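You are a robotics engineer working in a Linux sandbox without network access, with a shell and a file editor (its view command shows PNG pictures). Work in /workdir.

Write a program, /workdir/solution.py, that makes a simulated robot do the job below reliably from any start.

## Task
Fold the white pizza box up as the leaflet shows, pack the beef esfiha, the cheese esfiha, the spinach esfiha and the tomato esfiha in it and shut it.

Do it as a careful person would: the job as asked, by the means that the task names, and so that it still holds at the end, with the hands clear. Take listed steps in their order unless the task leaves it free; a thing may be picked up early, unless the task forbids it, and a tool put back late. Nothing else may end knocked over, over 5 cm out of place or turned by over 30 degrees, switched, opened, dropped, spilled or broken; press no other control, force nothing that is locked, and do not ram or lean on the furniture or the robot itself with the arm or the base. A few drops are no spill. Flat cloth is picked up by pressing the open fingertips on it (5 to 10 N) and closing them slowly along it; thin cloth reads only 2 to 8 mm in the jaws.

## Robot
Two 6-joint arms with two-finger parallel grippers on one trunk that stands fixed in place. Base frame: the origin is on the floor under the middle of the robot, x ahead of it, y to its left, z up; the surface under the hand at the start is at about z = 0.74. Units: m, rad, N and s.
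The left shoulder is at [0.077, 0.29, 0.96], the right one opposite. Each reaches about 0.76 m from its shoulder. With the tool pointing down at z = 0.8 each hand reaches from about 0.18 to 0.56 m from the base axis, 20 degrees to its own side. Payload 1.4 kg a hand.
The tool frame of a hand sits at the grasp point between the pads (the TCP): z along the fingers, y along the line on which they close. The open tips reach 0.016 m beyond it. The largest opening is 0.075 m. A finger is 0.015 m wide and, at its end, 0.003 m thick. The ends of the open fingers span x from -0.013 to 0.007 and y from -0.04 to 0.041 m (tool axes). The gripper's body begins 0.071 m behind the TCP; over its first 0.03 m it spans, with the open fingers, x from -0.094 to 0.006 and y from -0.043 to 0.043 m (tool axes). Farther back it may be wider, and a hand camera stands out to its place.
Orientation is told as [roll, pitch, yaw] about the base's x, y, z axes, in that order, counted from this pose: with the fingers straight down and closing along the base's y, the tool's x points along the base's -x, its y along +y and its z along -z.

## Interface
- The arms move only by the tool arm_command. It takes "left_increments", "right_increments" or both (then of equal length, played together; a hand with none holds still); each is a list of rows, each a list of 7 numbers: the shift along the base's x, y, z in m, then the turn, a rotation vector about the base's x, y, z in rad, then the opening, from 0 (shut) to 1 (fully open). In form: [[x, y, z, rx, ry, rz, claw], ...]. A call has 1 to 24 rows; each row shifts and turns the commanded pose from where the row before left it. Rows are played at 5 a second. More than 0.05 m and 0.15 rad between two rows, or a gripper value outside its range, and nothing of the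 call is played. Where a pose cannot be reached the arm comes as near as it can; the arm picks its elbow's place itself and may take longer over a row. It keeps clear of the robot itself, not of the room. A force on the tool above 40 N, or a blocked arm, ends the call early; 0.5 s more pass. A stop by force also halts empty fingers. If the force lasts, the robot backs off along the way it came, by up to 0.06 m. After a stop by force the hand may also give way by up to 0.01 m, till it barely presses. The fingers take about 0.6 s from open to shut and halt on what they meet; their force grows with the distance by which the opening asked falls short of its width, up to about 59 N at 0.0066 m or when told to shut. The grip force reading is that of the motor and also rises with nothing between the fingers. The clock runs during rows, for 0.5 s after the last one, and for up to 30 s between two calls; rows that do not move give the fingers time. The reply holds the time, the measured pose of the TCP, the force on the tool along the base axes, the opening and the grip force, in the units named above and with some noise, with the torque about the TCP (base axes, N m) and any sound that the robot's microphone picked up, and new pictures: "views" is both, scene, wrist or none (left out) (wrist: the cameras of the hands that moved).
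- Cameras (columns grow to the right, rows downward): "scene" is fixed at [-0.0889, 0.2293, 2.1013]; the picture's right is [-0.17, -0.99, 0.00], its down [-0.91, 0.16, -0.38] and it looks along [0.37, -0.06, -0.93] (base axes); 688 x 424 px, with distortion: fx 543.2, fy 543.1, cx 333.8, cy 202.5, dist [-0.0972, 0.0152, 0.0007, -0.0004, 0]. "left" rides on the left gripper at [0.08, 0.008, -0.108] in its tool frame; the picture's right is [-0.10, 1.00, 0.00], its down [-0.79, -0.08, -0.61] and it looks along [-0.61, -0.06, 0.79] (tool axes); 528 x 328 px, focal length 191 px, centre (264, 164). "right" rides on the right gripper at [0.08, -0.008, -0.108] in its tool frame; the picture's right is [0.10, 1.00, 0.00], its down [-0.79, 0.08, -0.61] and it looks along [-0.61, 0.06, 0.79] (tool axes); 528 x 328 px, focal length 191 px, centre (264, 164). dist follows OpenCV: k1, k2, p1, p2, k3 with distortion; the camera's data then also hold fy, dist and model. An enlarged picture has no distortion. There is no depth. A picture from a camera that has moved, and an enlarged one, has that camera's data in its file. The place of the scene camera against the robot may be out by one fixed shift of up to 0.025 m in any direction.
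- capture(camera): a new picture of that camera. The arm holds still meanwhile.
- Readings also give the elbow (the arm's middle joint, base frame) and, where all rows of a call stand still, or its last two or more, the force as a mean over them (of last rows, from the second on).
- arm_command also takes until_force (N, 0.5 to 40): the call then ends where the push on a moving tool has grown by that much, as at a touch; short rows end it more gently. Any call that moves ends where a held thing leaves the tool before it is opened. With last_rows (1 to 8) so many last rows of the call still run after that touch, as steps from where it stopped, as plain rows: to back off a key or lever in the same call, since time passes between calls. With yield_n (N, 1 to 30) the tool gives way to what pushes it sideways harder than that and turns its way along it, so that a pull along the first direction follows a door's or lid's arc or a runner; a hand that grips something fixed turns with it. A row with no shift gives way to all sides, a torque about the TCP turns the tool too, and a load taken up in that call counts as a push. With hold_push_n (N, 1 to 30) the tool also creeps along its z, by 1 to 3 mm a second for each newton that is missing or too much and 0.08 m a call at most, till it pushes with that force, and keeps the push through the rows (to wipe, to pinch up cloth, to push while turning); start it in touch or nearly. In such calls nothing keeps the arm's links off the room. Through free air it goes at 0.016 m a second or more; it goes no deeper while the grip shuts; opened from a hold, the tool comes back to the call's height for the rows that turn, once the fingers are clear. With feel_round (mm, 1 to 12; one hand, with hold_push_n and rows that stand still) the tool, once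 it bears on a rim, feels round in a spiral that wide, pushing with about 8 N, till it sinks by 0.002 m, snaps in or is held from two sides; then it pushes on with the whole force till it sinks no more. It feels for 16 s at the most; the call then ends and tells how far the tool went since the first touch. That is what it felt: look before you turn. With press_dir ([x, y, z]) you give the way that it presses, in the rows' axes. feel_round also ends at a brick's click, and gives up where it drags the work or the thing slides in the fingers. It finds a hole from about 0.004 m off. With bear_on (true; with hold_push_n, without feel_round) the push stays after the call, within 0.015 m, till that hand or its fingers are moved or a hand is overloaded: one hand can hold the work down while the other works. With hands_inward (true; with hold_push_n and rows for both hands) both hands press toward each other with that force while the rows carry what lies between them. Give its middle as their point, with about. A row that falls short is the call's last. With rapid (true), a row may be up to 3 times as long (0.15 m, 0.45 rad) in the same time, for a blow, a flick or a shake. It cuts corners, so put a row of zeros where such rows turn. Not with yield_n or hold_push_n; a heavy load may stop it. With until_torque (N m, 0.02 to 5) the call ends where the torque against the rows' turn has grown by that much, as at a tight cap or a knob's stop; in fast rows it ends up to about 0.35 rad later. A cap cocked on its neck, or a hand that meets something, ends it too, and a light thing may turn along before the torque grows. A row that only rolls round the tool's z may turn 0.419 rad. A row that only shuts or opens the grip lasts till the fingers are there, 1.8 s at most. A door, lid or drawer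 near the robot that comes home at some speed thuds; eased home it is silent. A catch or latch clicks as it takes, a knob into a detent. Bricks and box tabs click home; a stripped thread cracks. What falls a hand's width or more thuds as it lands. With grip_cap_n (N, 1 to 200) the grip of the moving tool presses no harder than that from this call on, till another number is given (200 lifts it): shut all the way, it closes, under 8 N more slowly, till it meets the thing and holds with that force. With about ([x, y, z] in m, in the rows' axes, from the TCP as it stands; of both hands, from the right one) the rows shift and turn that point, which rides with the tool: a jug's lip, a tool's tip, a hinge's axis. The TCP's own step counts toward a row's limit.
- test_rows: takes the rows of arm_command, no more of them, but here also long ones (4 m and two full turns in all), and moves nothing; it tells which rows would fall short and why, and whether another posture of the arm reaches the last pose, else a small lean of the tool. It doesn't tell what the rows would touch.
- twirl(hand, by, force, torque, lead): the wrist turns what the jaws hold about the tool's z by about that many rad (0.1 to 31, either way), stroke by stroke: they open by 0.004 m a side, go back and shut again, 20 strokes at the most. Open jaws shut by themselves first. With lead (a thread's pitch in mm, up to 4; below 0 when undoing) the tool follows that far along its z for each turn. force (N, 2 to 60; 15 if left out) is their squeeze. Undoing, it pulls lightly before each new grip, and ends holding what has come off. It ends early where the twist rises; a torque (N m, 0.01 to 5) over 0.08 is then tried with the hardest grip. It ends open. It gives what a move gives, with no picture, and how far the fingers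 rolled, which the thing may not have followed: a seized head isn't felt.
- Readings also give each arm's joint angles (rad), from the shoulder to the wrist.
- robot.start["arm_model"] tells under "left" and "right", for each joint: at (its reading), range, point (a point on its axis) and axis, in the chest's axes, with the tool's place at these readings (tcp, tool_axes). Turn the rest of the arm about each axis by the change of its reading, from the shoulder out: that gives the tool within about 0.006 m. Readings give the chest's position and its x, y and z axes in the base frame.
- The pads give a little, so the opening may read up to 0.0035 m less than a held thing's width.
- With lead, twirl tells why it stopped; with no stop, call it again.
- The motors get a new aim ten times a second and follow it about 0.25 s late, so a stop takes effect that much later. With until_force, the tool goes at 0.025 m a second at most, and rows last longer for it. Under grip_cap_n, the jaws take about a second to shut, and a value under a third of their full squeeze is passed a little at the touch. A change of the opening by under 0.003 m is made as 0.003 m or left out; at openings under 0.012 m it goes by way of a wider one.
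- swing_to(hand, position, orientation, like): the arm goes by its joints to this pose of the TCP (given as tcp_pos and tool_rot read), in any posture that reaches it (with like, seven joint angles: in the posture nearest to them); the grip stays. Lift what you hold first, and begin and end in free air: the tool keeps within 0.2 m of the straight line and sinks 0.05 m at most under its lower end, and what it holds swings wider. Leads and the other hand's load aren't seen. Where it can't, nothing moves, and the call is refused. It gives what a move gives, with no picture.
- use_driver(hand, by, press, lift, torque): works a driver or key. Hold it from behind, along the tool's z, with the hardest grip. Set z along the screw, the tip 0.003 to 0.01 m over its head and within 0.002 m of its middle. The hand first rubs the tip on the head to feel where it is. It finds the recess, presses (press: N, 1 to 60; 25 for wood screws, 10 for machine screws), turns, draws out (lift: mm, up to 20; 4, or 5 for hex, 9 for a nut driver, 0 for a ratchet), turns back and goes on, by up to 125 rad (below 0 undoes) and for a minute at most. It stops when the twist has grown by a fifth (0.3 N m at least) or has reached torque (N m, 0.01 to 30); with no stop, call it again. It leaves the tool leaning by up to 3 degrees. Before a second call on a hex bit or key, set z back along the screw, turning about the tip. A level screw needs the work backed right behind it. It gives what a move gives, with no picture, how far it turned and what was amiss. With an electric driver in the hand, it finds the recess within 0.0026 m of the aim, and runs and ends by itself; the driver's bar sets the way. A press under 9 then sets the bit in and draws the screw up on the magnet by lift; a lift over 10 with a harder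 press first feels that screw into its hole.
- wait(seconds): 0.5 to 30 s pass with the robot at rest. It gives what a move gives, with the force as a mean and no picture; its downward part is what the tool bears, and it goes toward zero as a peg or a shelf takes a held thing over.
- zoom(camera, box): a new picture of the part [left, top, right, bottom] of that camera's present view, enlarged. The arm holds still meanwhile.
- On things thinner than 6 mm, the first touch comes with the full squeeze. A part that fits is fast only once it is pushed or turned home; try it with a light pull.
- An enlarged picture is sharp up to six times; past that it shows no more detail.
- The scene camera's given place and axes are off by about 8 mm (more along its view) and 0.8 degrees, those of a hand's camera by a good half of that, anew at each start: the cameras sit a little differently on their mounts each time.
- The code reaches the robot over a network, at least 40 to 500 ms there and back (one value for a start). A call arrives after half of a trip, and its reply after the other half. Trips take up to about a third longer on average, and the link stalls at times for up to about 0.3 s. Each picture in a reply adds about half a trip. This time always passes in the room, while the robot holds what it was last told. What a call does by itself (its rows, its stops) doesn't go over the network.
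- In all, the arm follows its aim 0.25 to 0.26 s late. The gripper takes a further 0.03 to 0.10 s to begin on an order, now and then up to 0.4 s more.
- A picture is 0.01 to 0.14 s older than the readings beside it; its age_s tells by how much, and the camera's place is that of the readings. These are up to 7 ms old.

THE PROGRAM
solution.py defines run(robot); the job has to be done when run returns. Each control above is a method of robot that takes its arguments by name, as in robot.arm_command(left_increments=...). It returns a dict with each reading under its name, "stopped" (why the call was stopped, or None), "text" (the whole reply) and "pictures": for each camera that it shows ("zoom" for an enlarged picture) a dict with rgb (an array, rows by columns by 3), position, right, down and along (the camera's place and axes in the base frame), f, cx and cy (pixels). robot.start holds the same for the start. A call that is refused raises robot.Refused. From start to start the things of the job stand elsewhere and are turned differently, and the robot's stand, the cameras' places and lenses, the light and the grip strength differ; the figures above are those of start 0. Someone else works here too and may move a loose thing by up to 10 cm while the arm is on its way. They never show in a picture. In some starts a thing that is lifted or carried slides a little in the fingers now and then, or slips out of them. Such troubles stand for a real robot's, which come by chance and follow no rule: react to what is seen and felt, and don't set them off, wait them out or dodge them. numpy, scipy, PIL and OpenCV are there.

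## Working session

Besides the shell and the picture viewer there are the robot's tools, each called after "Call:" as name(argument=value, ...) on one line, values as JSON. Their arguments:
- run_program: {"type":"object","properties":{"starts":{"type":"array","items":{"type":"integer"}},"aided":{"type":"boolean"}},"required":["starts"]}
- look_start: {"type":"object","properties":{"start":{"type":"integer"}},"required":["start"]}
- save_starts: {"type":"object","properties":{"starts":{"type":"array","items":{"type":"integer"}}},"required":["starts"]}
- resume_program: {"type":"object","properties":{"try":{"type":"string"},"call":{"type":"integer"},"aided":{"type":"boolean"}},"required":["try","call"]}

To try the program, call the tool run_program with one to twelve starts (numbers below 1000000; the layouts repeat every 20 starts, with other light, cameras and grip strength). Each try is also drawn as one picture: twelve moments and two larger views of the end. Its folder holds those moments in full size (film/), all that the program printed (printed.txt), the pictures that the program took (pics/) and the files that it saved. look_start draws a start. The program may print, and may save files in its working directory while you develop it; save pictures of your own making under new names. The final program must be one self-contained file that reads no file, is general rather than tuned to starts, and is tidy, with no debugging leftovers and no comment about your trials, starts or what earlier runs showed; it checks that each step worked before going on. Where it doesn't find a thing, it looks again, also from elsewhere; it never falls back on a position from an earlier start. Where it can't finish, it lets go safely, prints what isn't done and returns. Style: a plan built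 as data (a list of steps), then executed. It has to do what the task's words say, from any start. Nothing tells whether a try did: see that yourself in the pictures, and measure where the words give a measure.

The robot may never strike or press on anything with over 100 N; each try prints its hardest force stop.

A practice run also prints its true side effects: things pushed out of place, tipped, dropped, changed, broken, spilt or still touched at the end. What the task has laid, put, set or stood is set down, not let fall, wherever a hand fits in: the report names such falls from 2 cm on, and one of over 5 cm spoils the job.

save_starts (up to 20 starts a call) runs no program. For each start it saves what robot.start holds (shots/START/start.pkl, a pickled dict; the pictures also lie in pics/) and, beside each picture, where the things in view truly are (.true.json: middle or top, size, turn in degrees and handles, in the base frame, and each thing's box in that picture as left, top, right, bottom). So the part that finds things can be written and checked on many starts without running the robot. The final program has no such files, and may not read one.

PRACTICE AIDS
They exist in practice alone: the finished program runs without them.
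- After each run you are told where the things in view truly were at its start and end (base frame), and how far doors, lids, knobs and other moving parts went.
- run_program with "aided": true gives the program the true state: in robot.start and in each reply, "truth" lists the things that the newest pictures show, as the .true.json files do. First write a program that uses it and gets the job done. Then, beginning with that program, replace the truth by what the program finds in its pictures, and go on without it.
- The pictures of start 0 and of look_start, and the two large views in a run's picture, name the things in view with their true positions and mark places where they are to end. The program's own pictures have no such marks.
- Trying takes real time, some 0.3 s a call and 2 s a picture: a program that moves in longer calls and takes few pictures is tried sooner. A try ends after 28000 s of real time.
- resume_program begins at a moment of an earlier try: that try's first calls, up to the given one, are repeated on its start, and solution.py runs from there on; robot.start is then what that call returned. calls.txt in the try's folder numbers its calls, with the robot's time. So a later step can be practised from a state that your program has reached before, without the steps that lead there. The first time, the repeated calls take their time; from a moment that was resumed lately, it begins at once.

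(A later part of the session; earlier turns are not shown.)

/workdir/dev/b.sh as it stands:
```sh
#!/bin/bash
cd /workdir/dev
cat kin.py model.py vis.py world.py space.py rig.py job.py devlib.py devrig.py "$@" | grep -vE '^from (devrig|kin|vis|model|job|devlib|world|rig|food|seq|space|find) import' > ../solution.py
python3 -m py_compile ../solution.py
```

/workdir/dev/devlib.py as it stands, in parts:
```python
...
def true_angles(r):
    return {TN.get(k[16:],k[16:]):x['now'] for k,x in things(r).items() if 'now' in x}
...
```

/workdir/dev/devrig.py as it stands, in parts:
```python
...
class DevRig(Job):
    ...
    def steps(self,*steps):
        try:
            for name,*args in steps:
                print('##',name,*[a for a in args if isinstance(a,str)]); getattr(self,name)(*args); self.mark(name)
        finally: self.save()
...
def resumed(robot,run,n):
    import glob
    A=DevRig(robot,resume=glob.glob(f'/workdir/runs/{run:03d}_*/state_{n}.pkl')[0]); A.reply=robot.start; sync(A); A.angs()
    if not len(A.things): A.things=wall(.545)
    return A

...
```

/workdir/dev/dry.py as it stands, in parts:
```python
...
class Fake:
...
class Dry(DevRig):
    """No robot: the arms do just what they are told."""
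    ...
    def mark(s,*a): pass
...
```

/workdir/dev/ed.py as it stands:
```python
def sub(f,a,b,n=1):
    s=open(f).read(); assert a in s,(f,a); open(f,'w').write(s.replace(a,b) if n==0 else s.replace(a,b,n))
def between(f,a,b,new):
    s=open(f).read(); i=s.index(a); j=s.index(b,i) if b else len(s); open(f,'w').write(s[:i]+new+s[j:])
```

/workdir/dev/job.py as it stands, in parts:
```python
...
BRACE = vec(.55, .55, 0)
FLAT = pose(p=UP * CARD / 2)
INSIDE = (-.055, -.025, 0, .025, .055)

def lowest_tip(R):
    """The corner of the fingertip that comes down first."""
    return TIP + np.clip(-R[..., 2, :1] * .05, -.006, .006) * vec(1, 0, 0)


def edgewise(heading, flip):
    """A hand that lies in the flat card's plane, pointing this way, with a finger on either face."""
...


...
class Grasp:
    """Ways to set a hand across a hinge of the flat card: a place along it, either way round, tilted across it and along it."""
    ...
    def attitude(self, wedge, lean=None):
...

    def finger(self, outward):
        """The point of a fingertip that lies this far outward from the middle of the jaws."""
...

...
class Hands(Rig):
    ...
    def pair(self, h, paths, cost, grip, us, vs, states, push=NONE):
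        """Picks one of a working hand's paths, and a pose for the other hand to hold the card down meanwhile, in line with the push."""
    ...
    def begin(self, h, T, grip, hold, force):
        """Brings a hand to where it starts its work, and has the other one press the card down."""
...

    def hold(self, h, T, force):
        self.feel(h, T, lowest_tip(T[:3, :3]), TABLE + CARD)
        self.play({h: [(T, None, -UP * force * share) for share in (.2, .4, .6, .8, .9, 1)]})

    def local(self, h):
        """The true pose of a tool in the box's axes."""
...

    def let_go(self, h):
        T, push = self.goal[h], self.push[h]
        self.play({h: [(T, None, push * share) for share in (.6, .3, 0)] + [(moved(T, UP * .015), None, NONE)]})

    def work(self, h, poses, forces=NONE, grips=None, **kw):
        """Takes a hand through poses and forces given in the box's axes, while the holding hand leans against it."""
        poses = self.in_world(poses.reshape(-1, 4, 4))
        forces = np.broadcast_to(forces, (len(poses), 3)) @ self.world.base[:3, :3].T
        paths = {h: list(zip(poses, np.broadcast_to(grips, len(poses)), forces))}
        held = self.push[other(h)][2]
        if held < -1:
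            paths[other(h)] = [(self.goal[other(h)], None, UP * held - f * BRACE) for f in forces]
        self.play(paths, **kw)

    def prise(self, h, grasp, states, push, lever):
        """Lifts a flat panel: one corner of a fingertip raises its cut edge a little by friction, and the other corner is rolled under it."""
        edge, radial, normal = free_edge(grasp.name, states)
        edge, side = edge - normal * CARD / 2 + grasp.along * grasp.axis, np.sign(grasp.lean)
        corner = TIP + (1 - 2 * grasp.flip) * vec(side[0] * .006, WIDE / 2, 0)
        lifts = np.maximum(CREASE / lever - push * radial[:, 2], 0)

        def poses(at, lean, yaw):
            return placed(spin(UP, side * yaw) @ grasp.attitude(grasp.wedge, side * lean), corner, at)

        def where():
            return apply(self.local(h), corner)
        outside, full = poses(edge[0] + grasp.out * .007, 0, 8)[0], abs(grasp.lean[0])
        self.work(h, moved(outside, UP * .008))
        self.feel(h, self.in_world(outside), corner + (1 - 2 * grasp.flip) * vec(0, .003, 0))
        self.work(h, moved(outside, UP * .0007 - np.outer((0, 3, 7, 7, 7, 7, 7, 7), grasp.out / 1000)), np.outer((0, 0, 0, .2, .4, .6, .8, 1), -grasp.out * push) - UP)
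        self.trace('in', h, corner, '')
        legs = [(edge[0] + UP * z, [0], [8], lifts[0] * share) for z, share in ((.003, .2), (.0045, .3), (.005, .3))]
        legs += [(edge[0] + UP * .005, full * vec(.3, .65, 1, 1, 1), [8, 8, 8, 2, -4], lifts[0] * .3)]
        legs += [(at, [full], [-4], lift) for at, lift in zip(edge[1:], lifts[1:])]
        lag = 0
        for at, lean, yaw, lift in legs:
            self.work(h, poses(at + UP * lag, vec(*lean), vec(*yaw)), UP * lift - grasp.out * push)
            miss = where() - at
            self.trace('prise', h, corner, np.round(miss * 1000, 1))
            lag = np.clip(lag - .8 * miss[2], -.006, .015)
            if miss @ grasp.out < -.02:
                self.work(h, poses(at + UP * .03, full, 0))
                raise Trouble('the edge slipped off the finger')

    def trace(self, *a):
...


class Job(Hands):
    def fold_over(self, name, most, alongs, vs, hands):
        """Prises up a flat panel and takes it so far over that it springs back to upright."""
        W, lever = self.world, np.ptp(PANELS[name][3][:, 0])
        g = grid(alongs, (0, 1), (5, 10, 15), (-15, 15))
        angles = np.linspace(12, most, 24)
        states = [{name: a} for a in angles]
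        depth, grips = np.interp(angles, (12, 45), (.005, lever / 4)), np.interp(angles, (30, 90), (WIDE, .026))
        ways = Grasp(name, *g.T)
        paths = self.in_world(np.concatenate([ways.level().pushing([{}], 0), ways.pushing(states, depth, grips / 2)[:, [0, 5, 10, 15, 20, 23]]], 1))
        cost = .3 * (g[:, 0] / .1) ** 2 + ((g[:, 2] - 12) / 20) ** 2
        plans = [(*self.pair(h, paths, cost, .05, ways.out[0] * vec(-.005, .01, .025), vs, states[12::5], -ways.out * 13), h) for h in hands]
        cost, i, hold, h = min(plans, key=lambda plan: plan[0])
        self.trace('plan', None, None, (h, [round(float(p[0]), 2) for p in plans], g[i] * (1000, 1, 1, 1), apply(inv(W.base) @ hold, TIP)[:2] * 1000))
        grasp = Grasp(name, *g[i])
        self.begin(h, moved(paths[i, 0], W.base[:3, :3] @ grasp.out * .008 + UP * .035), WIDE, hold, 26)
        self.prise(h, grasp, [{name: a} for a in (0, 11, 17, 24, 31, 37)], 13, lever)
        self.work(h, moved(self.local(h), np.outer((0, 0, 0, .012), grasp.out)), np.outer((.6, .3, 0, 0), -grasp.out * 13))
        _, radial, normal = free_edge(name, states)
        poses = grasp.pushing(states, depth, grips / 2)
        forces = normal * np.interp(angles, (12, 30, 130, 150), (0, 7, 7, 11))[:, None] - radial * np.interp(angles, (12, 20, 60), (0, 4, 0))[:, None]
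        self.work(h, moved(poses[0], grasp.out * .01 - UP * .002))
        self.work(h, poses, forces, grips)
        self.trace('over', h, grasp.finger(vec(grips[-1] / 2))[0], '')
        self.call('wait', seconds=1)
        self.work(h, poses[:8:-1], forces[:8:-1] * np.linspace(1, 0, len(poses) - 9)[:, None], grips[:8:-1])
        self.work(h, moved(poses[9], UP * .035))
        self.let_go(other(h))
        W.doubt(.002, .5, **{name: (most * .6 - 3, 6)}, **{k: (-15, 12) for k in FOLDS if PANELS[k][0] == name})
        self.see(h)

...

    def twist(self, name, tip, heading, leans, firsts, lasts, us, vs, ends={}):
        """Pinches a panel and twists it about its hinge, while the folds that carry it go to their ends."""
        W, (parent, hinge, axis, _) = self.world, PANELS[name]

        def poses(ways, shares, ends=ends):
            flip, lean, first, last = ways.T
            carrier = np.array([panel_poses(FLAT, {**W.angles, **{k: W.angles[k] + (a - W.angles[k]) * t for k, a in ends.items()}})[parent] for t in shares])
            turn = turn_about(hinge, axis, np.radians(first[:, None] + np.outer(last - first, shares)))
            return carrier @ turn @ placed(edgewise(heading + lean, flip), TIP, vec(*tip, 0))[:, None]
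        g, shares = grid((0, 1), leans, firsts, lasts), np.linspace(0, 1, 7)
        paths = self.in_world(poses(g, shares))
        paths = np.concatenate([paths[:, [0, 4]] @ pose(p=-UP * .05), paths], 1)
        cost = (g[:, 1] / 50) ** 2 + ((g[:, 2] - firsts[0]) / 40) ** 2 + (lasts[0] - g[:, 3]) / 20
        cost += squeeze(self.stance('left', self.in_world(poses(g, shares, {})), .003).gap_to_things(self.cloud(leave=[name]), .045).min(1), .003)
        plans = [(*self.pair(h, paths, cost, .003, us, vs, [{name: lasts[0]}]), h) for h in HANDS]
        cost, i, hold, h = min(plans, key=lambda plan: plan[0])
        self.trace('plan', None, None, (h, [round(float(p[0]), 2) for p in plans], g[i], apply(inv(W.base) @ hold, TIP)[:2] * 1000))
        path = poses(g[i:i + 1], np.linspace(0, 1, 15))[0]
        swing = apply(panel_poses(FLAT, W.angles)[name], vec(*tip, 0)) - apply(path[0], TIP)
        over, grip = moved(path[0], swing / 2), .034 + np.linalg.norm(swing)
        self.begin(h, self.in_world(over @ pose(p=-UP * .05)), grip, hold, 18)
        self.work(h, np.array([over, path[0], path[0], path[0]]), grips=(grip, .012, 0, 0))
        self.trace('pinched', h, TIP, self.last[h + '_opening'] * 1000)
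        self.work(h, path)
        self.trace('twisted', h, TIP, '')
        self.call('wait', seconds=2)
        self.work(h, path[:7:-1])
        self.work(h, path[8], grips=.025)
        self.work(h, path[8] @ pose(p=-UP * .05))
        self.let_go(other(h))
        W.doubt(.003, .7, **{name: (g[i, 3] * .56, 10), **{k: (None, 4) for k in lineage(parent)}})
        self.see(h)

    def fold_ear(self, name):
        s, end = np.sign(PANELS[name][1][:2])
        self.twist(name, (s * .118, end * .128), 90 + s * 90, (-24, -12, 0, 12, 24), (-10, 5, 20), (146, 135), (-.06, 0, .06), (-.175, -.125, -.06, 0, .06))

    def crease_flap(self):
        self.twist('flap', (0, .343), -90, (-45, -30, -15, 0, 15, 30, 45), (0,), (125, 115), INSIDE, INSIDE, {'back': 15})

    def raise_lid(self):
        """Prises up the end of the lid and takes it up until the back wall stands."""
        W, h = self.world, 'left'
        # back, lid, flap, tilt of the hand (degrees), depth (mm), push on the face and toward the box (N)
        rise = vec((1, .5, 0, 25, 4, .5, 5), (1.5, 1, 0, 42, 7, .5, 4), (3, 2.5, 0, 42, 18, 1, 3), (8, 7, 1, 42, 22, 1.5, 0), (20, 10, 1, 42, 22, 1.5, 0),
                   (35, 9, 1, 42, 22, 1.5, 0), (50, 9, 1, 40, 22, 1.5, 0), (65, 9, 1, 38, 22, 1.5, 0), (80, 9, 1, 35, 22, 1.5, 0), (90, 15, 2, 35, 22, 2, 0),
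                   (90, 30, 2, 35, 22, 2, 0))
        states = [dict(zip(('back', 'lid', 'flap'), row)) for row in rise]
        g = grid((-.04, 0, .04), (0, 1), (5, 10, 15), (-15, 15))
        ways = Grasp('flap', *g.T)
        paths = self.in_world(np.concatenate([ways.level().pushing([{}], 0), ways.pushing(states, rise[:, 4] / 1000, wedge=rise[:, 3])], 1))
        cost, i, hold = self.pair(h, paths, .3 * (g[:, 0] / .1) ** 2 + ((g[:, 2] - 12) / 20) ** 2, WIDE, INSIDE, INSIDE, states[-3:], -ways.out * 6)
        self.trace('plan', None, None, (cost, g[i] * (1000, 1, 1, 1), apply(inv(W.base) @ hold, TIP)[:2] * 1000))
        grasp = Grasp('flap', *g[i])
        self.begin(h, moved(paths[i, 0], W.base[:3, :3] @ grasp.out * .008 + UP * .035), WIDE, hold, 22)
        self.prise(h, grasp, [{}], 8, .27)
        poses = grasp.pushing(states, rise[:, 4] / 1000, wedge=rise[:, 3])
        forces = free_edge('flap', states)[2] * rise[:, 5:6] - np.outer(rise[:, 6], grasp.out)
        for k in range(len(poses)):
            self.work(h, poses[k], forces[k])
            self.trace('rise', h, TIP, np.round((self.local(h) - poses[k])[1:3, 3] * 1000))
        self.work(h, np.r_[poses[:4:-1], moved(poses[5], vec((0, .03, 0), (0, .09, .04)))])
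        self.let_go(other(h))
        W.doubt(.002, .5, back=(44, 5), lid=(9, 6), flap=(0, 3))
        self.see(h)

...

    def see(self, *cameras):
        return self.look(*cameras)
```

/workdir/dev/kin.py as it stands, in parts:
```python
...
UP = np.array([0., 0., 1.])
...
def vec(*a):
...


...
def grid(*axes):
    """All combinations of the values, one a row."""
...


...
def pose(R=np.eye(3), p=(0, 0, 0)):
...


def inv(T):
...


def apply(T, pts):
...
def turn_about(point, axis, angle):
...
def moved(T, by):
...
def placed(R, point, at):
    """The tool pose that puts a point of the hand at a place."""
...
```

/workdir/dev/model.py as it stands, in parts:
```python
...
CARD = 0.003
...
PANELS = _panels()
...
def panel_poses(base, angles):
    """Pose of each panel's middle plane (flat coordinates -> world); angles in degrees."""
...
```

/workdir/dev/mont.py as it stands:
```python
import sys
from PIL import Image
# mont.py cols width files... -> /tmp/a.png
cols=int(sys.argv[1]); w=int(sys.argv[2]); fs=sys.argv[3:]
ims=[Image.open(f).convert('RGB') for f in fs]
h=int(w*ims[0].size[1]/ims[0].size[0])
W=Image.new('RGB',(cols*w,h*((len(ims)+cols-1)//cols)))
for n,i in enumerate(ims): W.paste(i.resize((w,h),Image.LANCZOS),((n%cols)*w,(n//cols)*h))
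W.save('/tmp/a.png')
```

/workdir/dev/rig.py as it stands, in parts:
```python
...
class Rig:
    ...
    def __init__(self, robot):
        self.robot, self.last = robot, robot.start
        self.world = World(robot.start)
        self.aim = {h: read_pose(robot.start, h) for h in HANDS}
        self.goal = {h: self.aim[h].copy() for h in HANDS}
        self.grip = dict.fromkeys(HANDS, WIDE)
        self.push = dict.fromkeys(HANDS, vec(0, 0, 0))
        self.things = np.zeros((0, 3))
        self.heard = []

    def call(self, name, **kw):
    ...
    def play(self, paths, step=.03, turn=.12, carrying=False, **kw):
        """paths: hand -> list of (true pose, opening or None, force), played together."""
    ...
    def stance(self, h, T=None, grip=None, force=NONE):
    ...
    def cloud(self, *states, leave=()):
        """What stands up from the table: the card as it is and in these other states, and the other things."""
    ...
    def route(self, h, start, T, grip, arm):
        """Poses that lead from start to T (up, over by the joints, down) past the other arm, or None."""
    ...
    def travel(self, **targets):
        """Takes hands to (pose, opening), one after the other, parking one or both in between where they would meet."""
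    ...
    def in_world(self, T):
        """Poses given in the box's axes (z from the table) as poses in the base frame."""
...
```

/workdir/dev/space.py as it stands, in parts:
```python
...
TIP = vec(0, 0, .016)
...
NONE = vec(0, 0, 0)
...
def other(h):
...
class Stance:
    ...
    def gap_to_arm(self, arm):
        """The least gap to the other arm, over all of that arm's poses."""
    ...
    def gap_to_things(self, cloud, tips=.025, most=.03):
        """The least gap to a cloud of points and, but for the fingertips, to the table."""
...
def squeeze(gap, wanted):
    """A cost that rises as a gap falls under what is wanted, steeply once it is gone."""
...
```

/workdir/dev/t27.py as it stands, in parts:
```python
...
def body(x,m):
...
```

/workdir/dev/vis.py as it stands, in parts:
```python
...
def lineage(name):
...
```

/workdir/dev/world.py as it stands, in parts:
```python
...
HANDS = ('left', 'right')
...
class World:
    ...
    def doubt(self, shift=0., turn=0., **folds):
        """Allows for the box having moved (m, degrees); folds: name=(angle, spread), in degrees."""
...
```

```bash
cd /workdir/dev; head -n 24 ../runs/060_start17/printed.txt | cut -c1-150; ls ../runs/060_start17/*.pkl;  python3 mont.py 2 700 ../runs/060_start17/fit_343.jpg $(ls ../runs/060_start17/film/* | tail -n 1)
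```

```text
## crease_wing wingN
plan ('left', [1.24], array([-10.,   0.,   5.,  15.]), array([ 10.8, 189.1]))
281 felt r [  1.9 185.1   2.6] F [-0.  0.  7.] [ 8.   6.  -1.1]  [0. 0.]
284 see l 0.92 [-2.4  0.5  0.  -0.2] 
290 felt l [-136.3  227.4    1.3] F [ 1.  1. 15.] [16.  10.8  1.2]  [0. 0.]
291 in l [-139.3  223.9    0.6] F [-10.   2.  11.]   [-0.1 -0.1]
303 over l [-61.  222.2  12.1] F [-3. -3.  5.]  wingN=161 [-1.1  0.9]
309 see l 0.69 [ 0.9 -0.9 -0.   0.3] wingN=89(-1)
== crease_wing @call 309
## raise_lid
plan (np.float64(0.7832059247937869), array([-40.,   0.,  10., -15.]), array([ 20. , -23.7]))
315 felt r [ 25.6 -25.7   4.5] F [-3. -2.  9.] [12.   8.2  0.5]  [-0.1  0. ]
318 see l 0.80 [-1.5  0.1 -0.  -0.2] 
323 felt l [-36.6 378.6   1.4] F [-2. -1.  7.] [12.   6.5  0.9]  [0. 0.]
324 in l [-36.7 366.9   0.8] F [-4.  5.  5.]   [-0.   0.1]
329 rise l [-41.3 331.7  18.2] F [-3.  3.  2.] [-0. -2.]  [-0.   0.1]
330 rise l [-35.2 332.7  31. ] F [-2. -1.  2.] [-2. -1.] lid=2 back=1 [-0.   0.1]
331 rise l [-34.1 324.3  34.7] F [ 1.  5. -2.] [-2. -2.] lid=3 back=2 [-0.   0.1]
332 rise l [-33.8 315.4  72.7] F [-0.  4. -1.] [-2. -2.] lid=8 back=7 [-0.   0.1]
333 rise l [-33.3 290.9 136.9] F [ 2.  4. -2.] [-2. -1.] flap=2 sideF=89 lid=17 back=13 [-0.   0.1]
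334 rise l [-34.2 253.5 191.4] F [ 2.  3. -0.] [-1. -1.] lid=34 [-0.   0.1]
335 rise l [-33.  202.9 232.4] F [ 4.  3. -1.] [-1. -2.] lid=51 [-0.   0.1]
336 rise l [-33.2 144.3 262.3] F [ 0. -0. -1.] [-0.  1.] back=0 lid=16 [-0.   0.1]
337 rise l [-35.3  78.8 273.8] F [2. 1. 2.] [-1.  2.]  [-0.   0.1]
../runs/060_start17/log.pkl
../runs/060_start17/state_309.pkl
../runs/060_start17/state_343.pkl
```

View /tmp/a.png

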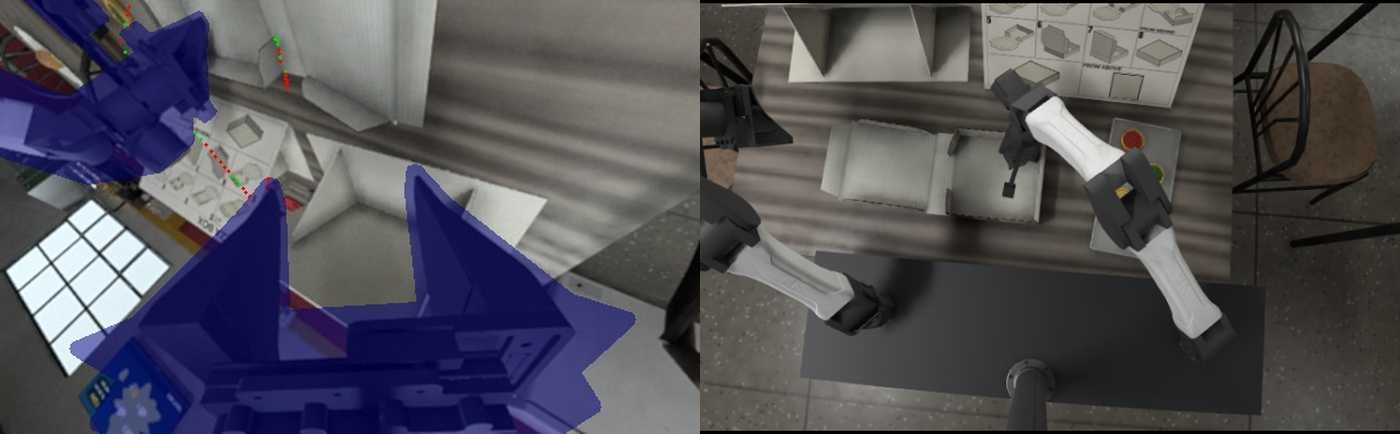

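```bash
cd /workdir/dev; python3 - <<'E'
from ed import *
between('job.py','    def twist(','    def raise_lid(','''    def twist(self, name, tip, heading, leans, firsts, lasts, us, vs, ends={}):
        """Pinches a panel and twists it about its hinge, while the folds that carry it go to their ends."""
        W, (parent, hinge, axis, _) = self.world, PANELS[name]

        def poses(ways, shares, ends=ends, back=False):
            flip, lean, first, last = ways.T
            first = rest(last) if back else first + W.angles[name]
            carrier = np.array([panel_poses(FLAT, {**W.angles, **{k: W.angles[k] + (a - W.angles[k]) * t for k, a in ends.items()}})[parent] for t in shares])
            turn = turn_about(hinge, axis, np.radians(first[:, None] + np.outer(last - first, shares)))
            return carrier @ turn @ placed(edgewise(heading + lean, flip), TIP, vec(*tip, 0))[:, None]
        g, shares, away = grid((0, 1), leans, firsts, lasts), np.linspace(0, 1, 7), pose(p=-UP * .05)
        paths = self.in_world(np.concatenate([poses(g, [0]) @ away, poses(g, [0], back=True) @ away, poses(g, shares)], 1))
        cost = (g[:, 1] / 50) ** 2 + ((g[:, 2] - firsts[0]) / 40) ** 2 + (lasts[0] - g[:, 3]) / 10
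        cost += squeeze(self.stance('left', self.in_world(poses(g, shares, {})), .003).gap_to_things(self.cloud(leave=[name]), .045).min(1), .003)
        plans = [(*self.pair(h, paths, cost, .003, us, vs, [{name: lasts[0]}]), h) for h in HANDS]
        cost, i, hold, h = min(plans, key=lambda plan: plan[0])
        self.trace('plan', None, None, (h, [round(float(p[0]), 2) for p in plans], g[i], apply(inv(W.base) @ hold, TIP)[:2] * 1000))
        path, back = poses(g[i:i + 1], np.linspace(0, 1, 15))[0], poses(g[i:i + 1], np.linspace(1, 0, 7), back=True)[0]
        swing = apply(panel_poses(FLAT, W.angles)[name], vec(*tip, 0)) - apply(path[0], TIP)
        over, grip = moved(path[0], swing / 2), .034 + np.linalg.norm(swing)
        self.begin(h, self.in_world(over @ away), grip, hold, 18)
        self.work(h, np.array([over, path[0], path[0], path[0]]), grips=(grip, .012, 0, 0))
        self.trace('pinched', h, TIP, self.last[h + '_opening'] * 1000)
        self.work(h, np.r_[path, path[[-1] * 5]])
        self.trace('twisted', h, TIP, '')
        self.work(h, back)
        self.work(h, back[-1], grips=.025)
        self.work(h, back[-1] @ away)
        self.let_go(other(h))
        W.doubt(.003, .7, **{name: (rest(g[i, 3]), 8), **{k: (None, 4) for k in lineage(parent)}})
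        self.see(h)

    def fold_ear(self, name):
        W, (s, end) = self.world, np.sign(PANELS[name][1][:2])
        vs = [-.055, 0, .055] + [-.175, -.125] * bool(W.angles['front'] < 10) + [.19, .25] * bool(W.angles['lid'] + W.angles['back'] < 10)
        self.twist(name, (s * .118, end * .128), 90 + s * 90, (-24, -12, 0, 12, 24), (-10, 5, 20), (161, 153, 135) if end > 0 else (152, 146, 135), (-.055, 0, .055), vs)

    def crease_flap(self):
        self.twist('flap', (0, .343), -90, (-45, -30, -15, 0, 15, 30, 45), (0,), (125, 115), INSIDE, INSIDE, {'back': 15})

''')
sub('job.py','''def lowest_tip(R):''','''def rest(angle):
    """Where a crease comes to rest after it has been bent this far."""
    return np.interp(angle, (12, 40, 90, 130, 170), (0, 16, 43, 70, 98))


def lowest_tip(R):''')
sub('job.py','(most * .6 - 3, 6)','(rest(most), 6)')
E
cat > e18.py <<'E'
def run(robot):
    A=resumed(robot,60,309); A.mute=('prise','felt')
    A.steps(('fold_ear','bearF'),('fold_ear','bearN'),('raise_lid',),('crease_flap',))
E
./b.sh e18.py
```

```text
(no output)
```

Call:
resume_program(try="060_start17", call=309, aided=true)

```text
start 17: the program ran to its end; ended at 670 s after 86 calls; force stops 0; side effects: none; picture: runs/061_start17/film.png
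truly, at the start (base frame, m): white pizza box middle [0.381, 0.153, 0.741], turned 14.0 degrees; beef esfiha middle [0.253, -0.211, 0.752], turned -97.0 degrees; white pizza box inside top [0.381, 0.155, 0.743], turned 14.0 degrees; cheese esfiha middle [0.327, -0.163, 0.752], turned -27.0 degrees; spinach esfiha middle [0.388, -0.227, 0.752], turned 43.0 degrees; tomato esfiha middle [0.462, -0.179, 0.752], turned 113.0 degrees; esfiha tray middle [0.358, -0.195, 0.744], turned -97.0 degrees; white pizza box left side middle [0.269, 0.125, 0.741], turned to 0.0 degrees (shut 90.0, open 0.0); white pizza box left front ear middle [0.299, 0.006, 0.741], turned to -0.0 degrees (shut 90.0, open 0.0); white pizza box front wall middle [0.41, 0.036, 0.741], turned to -0.0 degrees (shut 90.0, open 0.0); white pizza box wall top middle [0.417, 0.009, 0.741], turned to -0.0 degrees (shut 90.0, open 0.0); white pizza box inner wall middle [0.424, -0.017, 0.741], turned to 0.0 degrees (shut 90.0, open 0.0); white pizza box left back ear middle [0.24, 0.242, 0.741], turned to 0.0 degrees (shut 90.0, open 0.0); white pizza box back wall middle [0.352, 0.27, 0.741], turned to -0.0 degrees (shut 90.0, open 0.0); white pizza box right side middle [0.494, 0.181, 0.741], turned to 0.0 degrees (shut 90.0, open 0.0); white pizza box right front ear middle [0.523, 0.062, 0.741], turned to -0.0 degrees (shut 90.0, open 0.0)
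truly, at the end (base frame, m): white pizza box middle [0.356, 0.11, 0.741], turned -1.0 degrees; beef esfiha middle [0.253, -0.211, 0.752], turned -97.0 degrees; white pizza box inside top [0.356, 0.112, 0.743], turned -1.0 degrees; cheese esfiha middle [0.327, -0.163, 0.752], turned -27.0 degrees; spinach esfiha middle [0.388, -0.227, 0.752], turned 43.0 degrees; tomato esfiha middle [0.462, -0.179, 0.752], turned 113.0 degrees; white pizza box lid flap middle [0.362, 0.388, 0.896], turned to 66.3 degrees (shut 90.0, open 0.0); white pizza box inner wall middle [0.355, 0.02, 0.767], turned to 98.6 degrees (shut 90.0, open 0.0); white pizza box right side middle [0.448, 0.108, 0.766], turned to 89.8 degrees (shut 90.0, open 0.0); white pizza box wall top middle [0.354, 0.016, 0.79], turned to 80.4 degrees (shut 90.0, open 0.0); white pizza box front wall middle [0.354, 0.013, 0.766], turned to 89.5 degrees (shut 90.0, open 0.0); white pizza box left side middle [0.264, 0.112, 0.766], turned to 88.7 degrees (shut 90.0, open 0.0); white pizza box left front ear middle [0.292, 0.018, 0.766], turned to 89.6 degrees (shut 90.0, open 0.0); white pizza box right back ear middle [0.423, 0.204, 0.766], turned to 85.6 degrees (shut 90.0, open 0.0); white pizza box left back ear middle [0.293, 0.205, 0.766], turned to 87.9 degrees (shut 90.0, open 0.0); white pizza box back wall middle [0.359, 0.228, 0.753], turned to 28.9 degrees (shut 90.0, open 0.0)
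truly, parts that move: white pizza box left side turns from 90 (shut) to 0 (open) degrees: 0 at the start, 0 to 88.8 on the way, 88.7 at the end; white pizza box left front ear turns from 90 (shut) to 0 (open) degrees: -0 at the start, -0 to 89.6 on the way, 89.6 at the end; white pizza box front wall turns from 90 (shut) to 0 (open) degrees: -0 at the start, -0 to 89.5 on the way, 89.5 at the end; white pizza box wall top turns from 90 (shut) to 0 (open) degrees: -0 at the start, -0 to 80.4 on the way, 80.4 at the end; white pizza box inner wall turns from 90 (shut) to 0 (open) degrees: 0 at the start, 0 to 98.7 on the way, 98.6 at the end; white pizza box left back ear turns from 90 (shut) to 0 (open) degrees: 0 at the start, 0 to 152.1 on the way, 87.9 at the end; white pizza box back wall turns from 90 (shut) to 0 (open) degrees: -0 at the start, -0.1 to 90.5 on the way, 28.9 at the end; white pizza box right side turns from 90 (shut) to 0 (open) degrees: 0 at the start, 0 to 90 on the way, 89.8 at the end
## fold_ear bearF
plan ('left', [2.77, 61.98], array([  1.,  12.,   5., 153.]), array([-55.5, -49.4]))
318 see l 0.81 [-1.2 -1.8 -0.  -0. ] 
319 pinched l [57.1 99.8 28.8] F [-2.  0.  2.] 1.9 bearF=78 [0. 0.]
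320 twisted l [74.8 62.1 28.4] F [-3.  4.  4.]  bearF=153 [0.2 0. ]
326 see l 0.88 [-0.2 -1.   0.   0.3] bearF=86(+1)
== fold_ear @call 326
## fold_ear bearN
plan ('left', [1.8, 37.11], array([  1.,  12., -10., 153.]), array([ 57.8, -50.2]))
335 see l 0.68 [2.6 1.3 0.  0.1] 
336 pinched l [-58.5 102.5  28.5] F [ 0. -0.  0.] 1.9 bearN=74 [0. 0.]
337 twisted l [-75.9  59.6  28.5] F [ 2. -2. -0.]  bearN=152 [0.8 0.6]
343 see l 0.76 [-1.  -1.9 -0.  -0.1] bearN=86(+1) sideN=89(+4)
== fold_ear @call 343
## raise_lid
plan (np.float64(0.7871512533224615), array([-40.,   0.,  10., -15.]), array([ 20. , -23.7]))
352 see l 0.78 [-1.3  0.  -0.  -0.3] 
358 in l [-37.5 368.    1.1] F [2. 9. 4.]   [-0.   0.1]
363 rise l [-42.1 332.2  18.4] F [-3.  2.  5.] [ 0. -2.]  [-0.2  0.1]
364 rise l [-37.1 333.7  30.9] F [-2. -1.  0.] [-1. -1.] lid=2 back=1 [-0.2  0.1]
365 rise l [-34.8 326.1  36.7] F [ 1.  6. -4.] [-1.  0.] lid=3 back=2 [-0.2  0.1]
366 rise l [-34.8 318.9  72.4] F [ 0.  6. -2.] [ 2. -2.] lid=7 back=7 [-0.2  0.1]
367 rise l [-33.9 292.2 137.1] F [ 3.  4. -2.] [-1. -1.] flap=2 lid=14 back=16 [-0.2  0.1]
368 rise l [-34.5 255.1 191.6] F [3. 4. 0.] [ 1. -1.] back=30 [-0.2  0.1]
369 rise l [-34.6 203.8 234.1] F [ 2.  3. -0.] [ 0. -0.] back=45 [-0.2  0.1]
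370 rise l [-34.5 143.6 261.6] F [4. 2. 0.] [-1.  0.] bearF=88 back=61 [-0.2  0.1]
371 rise l [-34.7  77.4 271.3] F [-0. -0. -2.] [-2. -0.] bearF=89 back=78 lid=12 [-0.2  0.1]
372 rise l [-36.5  15.9 264. ] F [-4.  2. -2.] [ 0. -2.] back=90 bearF=90 lid=14 [-0.2  0.1]
373 rise l [-34.4 -32.1 244.2] F [1. 1. 3.] [ 0. -2.] lid=29 [-0.2  0.1]
377 see l 0.51 [ 1.4  0.8  0.  -0.2] bearF=86(+0) back=34(+7) bearN=88(-1) lid=9(+5)
== raise_lid @call 377
## crease_flap
plan ('left', [0.36, 1151.16], array([  1.,  30.,   0., 125.]), array([0. , 0.1]))
386 see l 0.68 [-0.6 -1.1  0.  -0.1] 
387 pinched l [  2.4 279.7 165.3] F [-0. -1. -0.] 2.2  [0. 0.]
389 twisted l [  0.4 297.3  96.7] F [-2.  2.  1.]  flap=125 [-0.1  1.1]
395 see l 0.80 [-0.6 -1.6  0.   0. ] flap=66(+6) back=29(+0)
== crease_flap @call 395
```

```bash
cd /workdir/dev; python3 - <<'E'
from ed import *
between('job.py','    def work(','    def prise(','''    def path(self, poses, forces=NONE, grips=None):
        """Poses and forces, given in the box's axes, as a path to play."""
        poses = self.in_world(poses.reshape(-1, 4, 4))
        return list(zip(poses, np.broadcast_to(grips, len(poses)), np.broadcast_to(forces, (len(poses), 3)) @ self.world.base[:3, :3].T))

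    def work(self, h, poses, forces=NONE, grips=None, **kw):
        """Takes a hand through poses and forces given in the box's axes, while the holding hand leans against it."""
        paths = {h: self.path(poses, forces, grips)}
        if other(h) in self.holding:
            force, share = self.holding[other(h)]
            paths[other(h)] = [(self.goal[other(h)], None, force - push * share) for _, _, push in paths[h]]
        self.play(paths, **kw)

''')
sub('job.py','''for share in (.2, .4, .6, .8, .9, 1)]})
''','''for share in (.2, .4, .6, .8, .9, 1)]})
        self.holding[h] = -UP * force, BRACE
''')
sub('job.py','''        T, push = self.goal[h], self.push[h]
        self.play({h: [(T, None, push * share) for share in (.6, .3, 0)] + [(moved(T, UP * .015), None, NONE)]})''','''        T, push = self.goal[h], self.push[h]
        self.holding.pop(h, None)
        self.play({h: [(T, None, push * share) for share in (.6, .3, 0)] + [(moved(T, away), None, NONE)]})''')
sub('job.py','def let_go(self, h):','def let_go(self, h, away=UP * .015):')
sub('rig.py','self.heard = []','self.heard, self.holding = [], {}')
sub('job.py','''    def see(self, *cameras):''','''    def shut(self):
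        """The left hand brings the lid over and ends astride the back edge; the right one backs the box, tucks the flap in and presses the lid home."""
        W, ahead = self.world, vec(0, -1, 0)
        # back, lid, tilt of the hand (degrees), fingertip from the hinge (mm), push on the face and toward the hinge (N)
        over = vec((W.angles['back'], W.angles['lid'], 55, 165, 0, 0), (45, 10, 55, 165, .6, 0), (56, 12, 55, 160, .9, .3), (62, 13, 55, 125, 1.2, .6),
                   (68, 14, 55, 90, 1.8, .9), (74, 15, 55, 65, 2.5, 1.2), (84, 17, 52, 55, 3.2, 1), (90, 22, 50, 55, 4.5, 0), (90, 32, 47, 55, 6, 0),
                   (90, 45, 43, 55, 6, 0), (90, 58, 40, 55, 5.5, 0), (90, 72, 37, 55, 5.5, 0))
        # lid, flap (degrees), push on the flap (N)
        tuck = vec((72, W.angles['flap'], 0), (72, 80, 3), (72, 92, 5.5), (72, 104, 8), (75, 105, 8), (78, 104, 8), (81, 102, 8))

        def on(panel, states, vs):
            T = np.array([panel_poses(FLAT, state)[panel] for state in states])
            return T[:, :3, 3] + T[:, :3, 1] * (PANELS[panel][1][1] + np.reshape(vs, (-1, 1))) - T[:, :3, 2] * CARD / 2, T[:, :3, 2], -T[:, :3, 1]

        def ways(h, hinge, tips, tilts, grip, outward):
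            g = grid((0, 1), (-20, -10, 0, 10, 20))
            grasp = Grasp(hinge, 0 * g[:, 0], g[:, 0], 45 + 0 * g[:, 0], g[:, 1])
            poses = placed(grasp.attitude(tilts + 0 * g[:, :1]), grasp.finger(vec(outward)), tips)
            S = self.stance(h, self.in_world(poses), grip)
            cost = (g[:, 1] / 20) ** 2 + squeeze(S.reach.min(1), .02) + squeeze(S.body.min(1), .02) + squeeze(S.gap_to_things(cKDTree(self.things), 1).min(1), .02)
            self.trace('plan', None, None, (cost.min(), g[cost.argmin()]))
            return poses[cost.argmin()]
        rows = np.r_[over, [(90, a, 37, 55, 5, 0) for a in tuck[:, 0]]]
        tips, normal, inward = on('lid', [dict(back=a, lid=b) for a, b in rows[:, :2]], rows[:, 3] / 1000)
        left, push = ways('left', 'lid', tips, rows[:, 2], .07, -.036), normal * rows[:, 4:5] + inward * rows[:, 5:6]
        tips, normal, _ = on('flap', [dict(back=90, lid=a, flap=b) for a, b in tuck[:, :2]], .022)
        tips = np.r_[[(0, -.0985, .028)], tips, [(0, -.068, .064), (0, -.068, .051)]]
        right, tucking = ways('right', 'front', tips, np.full(len(tips), 45), 0, 0), normal * tuck[:, 2:]
        self.travel(right=(self.in_world(moved(right[0], ahead * .025 + UP * .01)), 0), left=(self.in_world(moved(left[0], -ahead * .05 - UP * .005)), .07))
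        self.see('right')
        self.work('right', moved(right[0], np.outer((.015, .005, .001), ahead)))
        self.holding['right'] = NONE, vec(.8, .8, 0)
        self.work('left', moved(left[0], np.outer((.05, .025), -ahead) - UP * .005))
        for k in range(len(over)):
            self.work('left', left[k], push[k])
            self.trace('over', 'left', TIP, np.round((self.local('left') - left[k])[1:3, 3] * 1000))
        self.let_go('right', W.base[:3, :3] @ ahead * .03)
        self.work('right', moved(right[1], vec((0, -.035, -.02), (0, -.02, .01))))
        W.doubt(.004, 1, back=(90, 2), lid=(72, 5))
        self.see('right')
        self.mark('over')
        for k in range(len(tuck)):
            self.play({'right': self.path(right[1 + k], tucking[k]), 'left': self.path(left[len(over) + k], push[len(over) + k] - tucking[k] * (0, .8, 0))})
            self.trace('tuck', 'right', TIP, (np.round((self.local('right') - right[1 + k])[1:3, 3] * 1000), np.round((self.local('left') - left[len(over) + k])[1:3, 3] * 1000)))
        fade = vec(.6, .3, 0, 0)[:, None]
        self.play({'right': self.path(moved(right[-3], np.outer((0, 0, 0, .025), ahead)), tucking[-1] * fade),
                   'left': self.path(left[[-1] * 4], push[-1] - tucking[-1] * (0, .8, 0) * fade)})
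        self.trace('free', 'right', TIP, '')
        self.work('right', moved(right[-2], vec((0, -.04, .035), (0, 0, .03))))
        self.work('right', right[[-2, -1, -1, -1]], np.outer((2, 4, 7, 10), -UP))
        self.trace('home', 'right', TIP, '')
        self.let_go('left', W.base[:3, :3] @ vec(0, .02, .04))
        self.trace('home', 'right', TIP, '')
        self.let_go('right', UP * .05)
        self.trace('home', 'right', TIP, '')
        W.doubt(.004, 1.5, back=(89, 3), lid=(88, 5), flap=(90, 4))
        self.see('right')

    def see(self, *cameras):''')
E
cat > e18.py <<'E'
def run(robot):
    A=resumed(robot,61,395); A.mute=('prise','felt')
    A.steps(('shut',))
    robot.wait(seconds=10); A.call('capture',camera='scene'); print(true_angles(A.reply))
E
cat > t40.py <<'E'
from dry import *
A=Dry(Fake(17),resume='/workdir/runs/061_start17/state_395.pkl')
A.steps(('shut',)); print(A.n)
E
python3 t40.py; ./b.sh e18.py
```

```text
## shut
plan (np.float64(0.42678809085964486), array([  0., -10.]))
plan (np.float64(0.0), array([1., 0.]))Traceback (most recent call last):
  File "/workdir/dev/t40.py", line 3, in <module>
    A.steps(('shut',)); print(A.n)
    ~~~~~~~^^^^^^^^^^^
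  File "/workdir/dev/devrig.py", line 64, in steps
    print('##',name,*[a for a in args if isinstance(a,str)]); getattr(self,name)(*args); self.mark(name)
                                                              ~~~~~~~~~~~~~~~~~~^^^^^^^
  File "/workdir/dev/job.py", line 396, in shut
    self.travel(right=(self.in_world(moved(right[0], ahead * .025 + UP * .01)), 0), left=(self.in_world(moved(left[0], -ahead * .05 - UP * .005)), .07))
    ~~~~~~~~~~~^^^^^^^^^^^^^^^^^^^^^^^^^^^^^^^^^^^^^^^^^^^^^^^^^^^^^^^^^^^^^^^^^^^^^^^^^^^^^^^^^^^^^^^^^^^^^^^^^^^^^^^^^^^^^^^^^^^^^^^^^^^^^^^^^^^^^^^^^
  File "/workdir/dev/rig.py", line 133, in travel
    raise Trouble('no clear way for the hands')
rig.Trouble: no clear way for the hands
```

```bash
cd /workdir/dev; cat > t40.py <<'E'
from dry import *
A=Dry(Fake(17),resume='/workdir/runs/061_start17/state_395.pkl')
tr=A.travel
def travel(**t):
    for h,(T,g) in t.items():
        S=A.stance(h,T,g); print(h,T[:3,3]*1000,np.degrees(S.q),S.reach*1000,S.body*1000,S.gap_to_things(A.cloud(),-1)*1000,S.gap_to_arm(A.stance(other(h)))*1000, A.route(h,A.goal[h],T,max(g,A.grip[h]),A.stance(other(h))) is not None)
    tr(**t)
A.travel=travel
try: A.steps(('shut',)); print(A.n)
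except Trouble as e: print(e)
E
python3 t40.py
```

```text
## shut
plan (np.float64(0.42678809085964486), array([  0., -10.]))
plan (np.float64(0.0), array([1., 0.]))
right [353.3 -25.  789.3] [ 25.1  37.3 117.2   1.5  50.7  35. ] 85.24182036678273 83.92822861611877 23.61039794507644 308.9460968097516 True
left [366.9 464.  839.9] [-43.2  62.1  61.9  94.   45.8 -55.1] -8.559088051365983 137.67020388596657 30.0 184.56698956740146 False
no clear way for the hands
```

```bash
cd /workdir/dev; python3 - <<'E'
from ed import *
sub('job.py','''g = grid((0, 1), (-20, -10, 0, 10, 20))
            grasp = Grasp(hinge''','''g = grid((0, 1), (-30, -20, -10, 0, 10, 20, 30))
            grasp = Grasp(hinge''')
sub('job.py','''            S = self.stance(h, self.in_world(poses), grip)
            cost = (g[:, 1] / 20)''','''            S = self.stance(h, self.in_world(np.concatenate([moved(poses[:, :1], grasp.out * .05), poses], 1)), grip)
            cost = (g[:, 1] / 30)''')
E
python3 t40.py; ./b.sh e18.py
```

```text
## shut
plan (np.float64(0.6337700299032516), array([  0., -20.]))
plan (np.float64(0.0), array([1., 0.]))
right [353.3 -25.  789.3] [ 25.1  37.3 117.2   1.5  50.7  35. ] 85.24182036678273 83.92822861611877 23.61039794507644 308.9460968097516 True
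left [363.9 464.3 840. ] [-46.3  54.5  75.7  81.8  39.5 -52.5] 12.60023162210784 111.01247516316604 30.0 185.62135117118362 True
425
```

Call:
resume_program(try="061_start17", call=395, aided=true)

```text
start 17: the program ran to its end; ended at 723 s after 38 calls; force stops 0; side effects: esfiha box lid is still touched; picture: runs/062_start17/film.png
truly, at the start (base frame, m): white pizza box middle [0.381, 0.153, 0.741], turned 14.0 degrees; beef esfiha middle [0.253, -0.211, 0.752], turned -97.0 degrees; white pizza box inside top [0.381, 0.155, 0.743], turned 14.0 degrees; cheese esfiha middle [0.327, -0.163, 0.752], turned -27.0 degrees; spinach esfiha middle [0.388, -0.227, 0.752], turned 43.0 degrees; tomato esfiha middle [0.462, -0.179, 0.752], turned 113.0 degrees; esfiha tray middle [0.358, -0.195, 0.744], turned -97.0 degrees; white pizza box left side middle [0.269, 0.125, 0.741], turned to 0.0 degrees (shut 90.0, open 0.0); white pizza box left front ear middle [0.299, 0.006, 0.741], turned to -0.0 degrees (shut 90.0, open 0.0); white pizza box front wall middle [0.41, 0.036, 0.741], turned to -0.0 degrees (shut 90.0, open 0.0); white pizza box wall top middle [0.417, 0.009, 0.741], turned to -0.0 degrees (shut 90.0, open 0.0); white pizza box inner wall middle [0.424, -0.017, 0.741], turned to 0.0 degrees (shut 90.0, open 0.0); white pizza box left back ear middle [0.24, 0.242, 0.741], turned to 0.0 degrees (shut 90.0, open 0.0); white pizza box back wall middle [0.352, 0.27, 0.741], turned to -0.0 degrees (shut 90.0, open 0.0); white pizza box right side middle [0.494, 0.181, 0.741], turned to 0.0 degrees (shut 90.0, open 0.0); white pizza box right front ear middle [0.523, 0.062, 0.741], turned to -0.0 degrees (shut 90.0, open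 0.0)
truly, at the end (base frame, m): white pizza box middle [0.355, 0.112, 0.741], turned -1.0 degrees; beef esfiha middle [0.253, -0.211, 0.752], turned -97.0 degrees; cheese esfiha middle [0.327, -0.163, 0.752], turned -27.0 degrees; white pizza box lid flap middle [0.354, 0.017, 0.834], turned to 29.5 degrees (shut 90.0, open 0.0); white pizza box wall top middle [0.354, 0.019, 0.79], turned to 80.5 degrees (shut 90.0, open 0.0); white pizza box back wall middle [0.357, 0.211, 0.766], turned to 85.8 degrees (shut 90.0, open 0.0); white pizza box front wall middle [0.354, 0.015, 0.766], turned to 89.5 degrees (shut 90.0, open 0.0); white pizza box right back ear middle [0.422, 0.205, 0.766], turned to 89.3 degrees (shut 90.0, open 0.0); white pizza box lid middle [0.355, 0.124, 0.814], turned to 78.6 degrees (shut 90.0, open 0.0); white pizza box left back ear middle [0.292, 0.207, 0.766], turned to 89.3 degrees (shut 90.0, open 0.0); white pizza box right lid wing middle [0.441, 0.114, 0.797], turned to 92.6 degrees (shut 90.0, open 0.0); white pizza box left lid wing middle [0.268, 0.117, 0.797], turned to 89.1 degrees (shut 90.0, open 0.0); white pizza box right side middle [0.447, 0.111, 0.766], turned to 89.7 degrees (shut 90.0, open 0.0); white pizza box left side middle [0.263, 0.114, 0.766], turned to 89.0 degrees (shut 90.0, open 0.0); esfiha tray middle [0.358, -0.195, 0.744], turned -97.0 degrees; pizza box leaflet middle [0.651, -0.056, 0.873], turned -91.0 degrees
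truly, parts that move: white pizza box left side turns from 90 (shut) to 0 (open) degrees: 0 at the start, 0 to 89 on the way, 89 at the end; white pizza box left front ear turns from 90 (shut) to 0 (open) degrees: -0 at the start, -0 to -0 on the way, -0 at the end; white pizza box front wall turns from 90 (shut) to 0 (open) degrees: -0 at the start, -0 to 89.5 on the way, 89.5 at the end; white pizza box wall top turns from 90 (shut) to 0 (open) degrees: -0 at the start, -0 to 80.5 on the way, 80.5 at the end; white pizza box inner wall turns from 90 (shut) to 0 (open) degrees: 0 at the start, 0 to 0 on the way, 0 at the end; white pizza box left back ear turns from 90 (shut) to 0 (open) degrees: 0 at the start, 0 to 152.1 on the way, 89.3 at the end; white pizza box back wall turns from 90 (shut) to 0 (open) degrees: -0 at the start, -0 to 90.5 on the way, 85.8 at the end; white pizza box right side turns from 90 (shut) to 0 (open) degrees: 0 at the start, 0 to 90 on the way, 89.7 at the end
## shut
plan (np.float64(0.6339248524664596), array([  0., -20.]))
plan (np.float64(0.0), array([1., 0.]))
399 see r 0.77 [-2.   0.4  0.   0.1] 
402 over l [  3.4 293.2  95.6] F [ 2.  5. -2.] [ 1. -1.]  [-0.1 -0.1]
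403 over l [  2.6 248.8 141.8] F [ 2.  4. -1.] [-1.  0.] lid=11 back=44 [ 0.1 -0.5]
404 over l [  3.4 206.7 161.4] F [ 2.  3. -1.] [-1.  1.] lid=14 back=55 [ 0.1 -0.9]
405 over l [  4.6 174.6 135.3] F [ 1.  3. -1.] [-1. -1.] lid=17 back=59 bearF=88 [ 0.3 -0.7]
406 over l [  2.  150.1 109.3] F [1. 1. 1.] [-1.  3.] lid=18 back=66 [ 0.6 -0.6]
407 over l [  3.9 132.7  86.1] F [-0.  2.  2.] [-3.  2.] back=73 [ 0.3 -0.5]
408 over l [  3.1 113.8  76.7] F [1. 4. 1.] [-3.  0.] back=84 bearN=89 bearF=89 [ 0.1 -0.3]
409 over l [ 1.5 97.3 75.5] F [ 2.  4. -1.] [-5.  1.] back=90 lid=24 [0.1 0.1]
410 over l [ 2.  90.1 73. ] F [ 2.  3. -1.] [-4.  1.] lid=34 [-0.5  0.9]
411 over l [ 1.9 81.8 67.1] F [ 0.  1. -1.] [-4.  1.] lid=47 [-0.4  0.8]
412 over l [ 1.9 75.2 58.3] F [ 4.  3. -1.] [-4. -0.] lid=60 [-0.2  0.7]
413 over l [ 2.3 71.2 46.5] F [ 4. -1.  0.] [-3. -1.] lid=75 [-0.2  0.7]
417 see r 0.72 [-2.4  2.8  0.  -0.7] bearF=90(-4)
== over @call 417
418 tuck r [  0.1 -93.8  93.6] F [-4. -2.  2.] (array([-1.,  3.]), array([-3., -1.]))  [0. 0.]
419 tuck r [  1.9 -88.8  90.7] F [-2. -2.  1.] (array([-0.,  3.]), array([-3., -1.]))  [-0.4 -0.2]
420 tuck r [  1.9 -84.   88.5] F [ 2. -3.  1.] (array([1., 3.]), array([-4., -1.])) flap=72 back=87 lid=78 [-1.  0.]
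421 tuck r [ -0.  -79.1  88.8] F [ -3. -11.   3.] (array([2., 4.]), array([-2., -1.])) flap=76 lid=82 [-1.  1.]
422 tuck r [ -0.2 -81.5  82.4] F [  2. -10.   7.] (array([2., 7.]), array([-1., -1.])) flap=72 [-0.8  2.6]
423 tuck r [ -1.1 -80.7  80.8] F [ -2. -19.  15.] (array([ 4., 15.]), array([-0.,  1.]))  [-0.8  2.6]
424 tuck r [ -1.4 -80.2  78.7] F [  1. -23.  21.] (array([ 6., 22.]), array([-0.,  2.]))  [-0.8  2.6]
425 free r [  -0.5 -109.6   60.2] F [ 3.  1. -2.]  flap=60 lid=85 [-0.8  1.8]
427 home r [  1.4 -67.4  56.7] F [ 0. -0. 13.]  back=89 flap=7 lid=90 [-0.8  1.8]
428 home r [  1.4 -67.3  56.8] F [-0. -2. 12.]   [-0.8  1.8]
429 home r [ -0.  -69.8 101.1] F [ 0.  0. -1.]  flap=30 back=86 lid=79 [-0.8  1.6]
431 see r 0.68 [-2.   2.5  0.  -2.3] flap=30(+61) back=86(+2) lid=79(+7)
== shut @call 431
{'flap': 29.5, 'top': 80.5, 'back': 85.8, 'front': 89.5, 'bearF': 89.3, 'lid': 78.6, 'bearN': 89.3, 'wingF': 92.6, 'wingN': 89.1, 'sideF': 89.7, 'sideN': 89.0}
```

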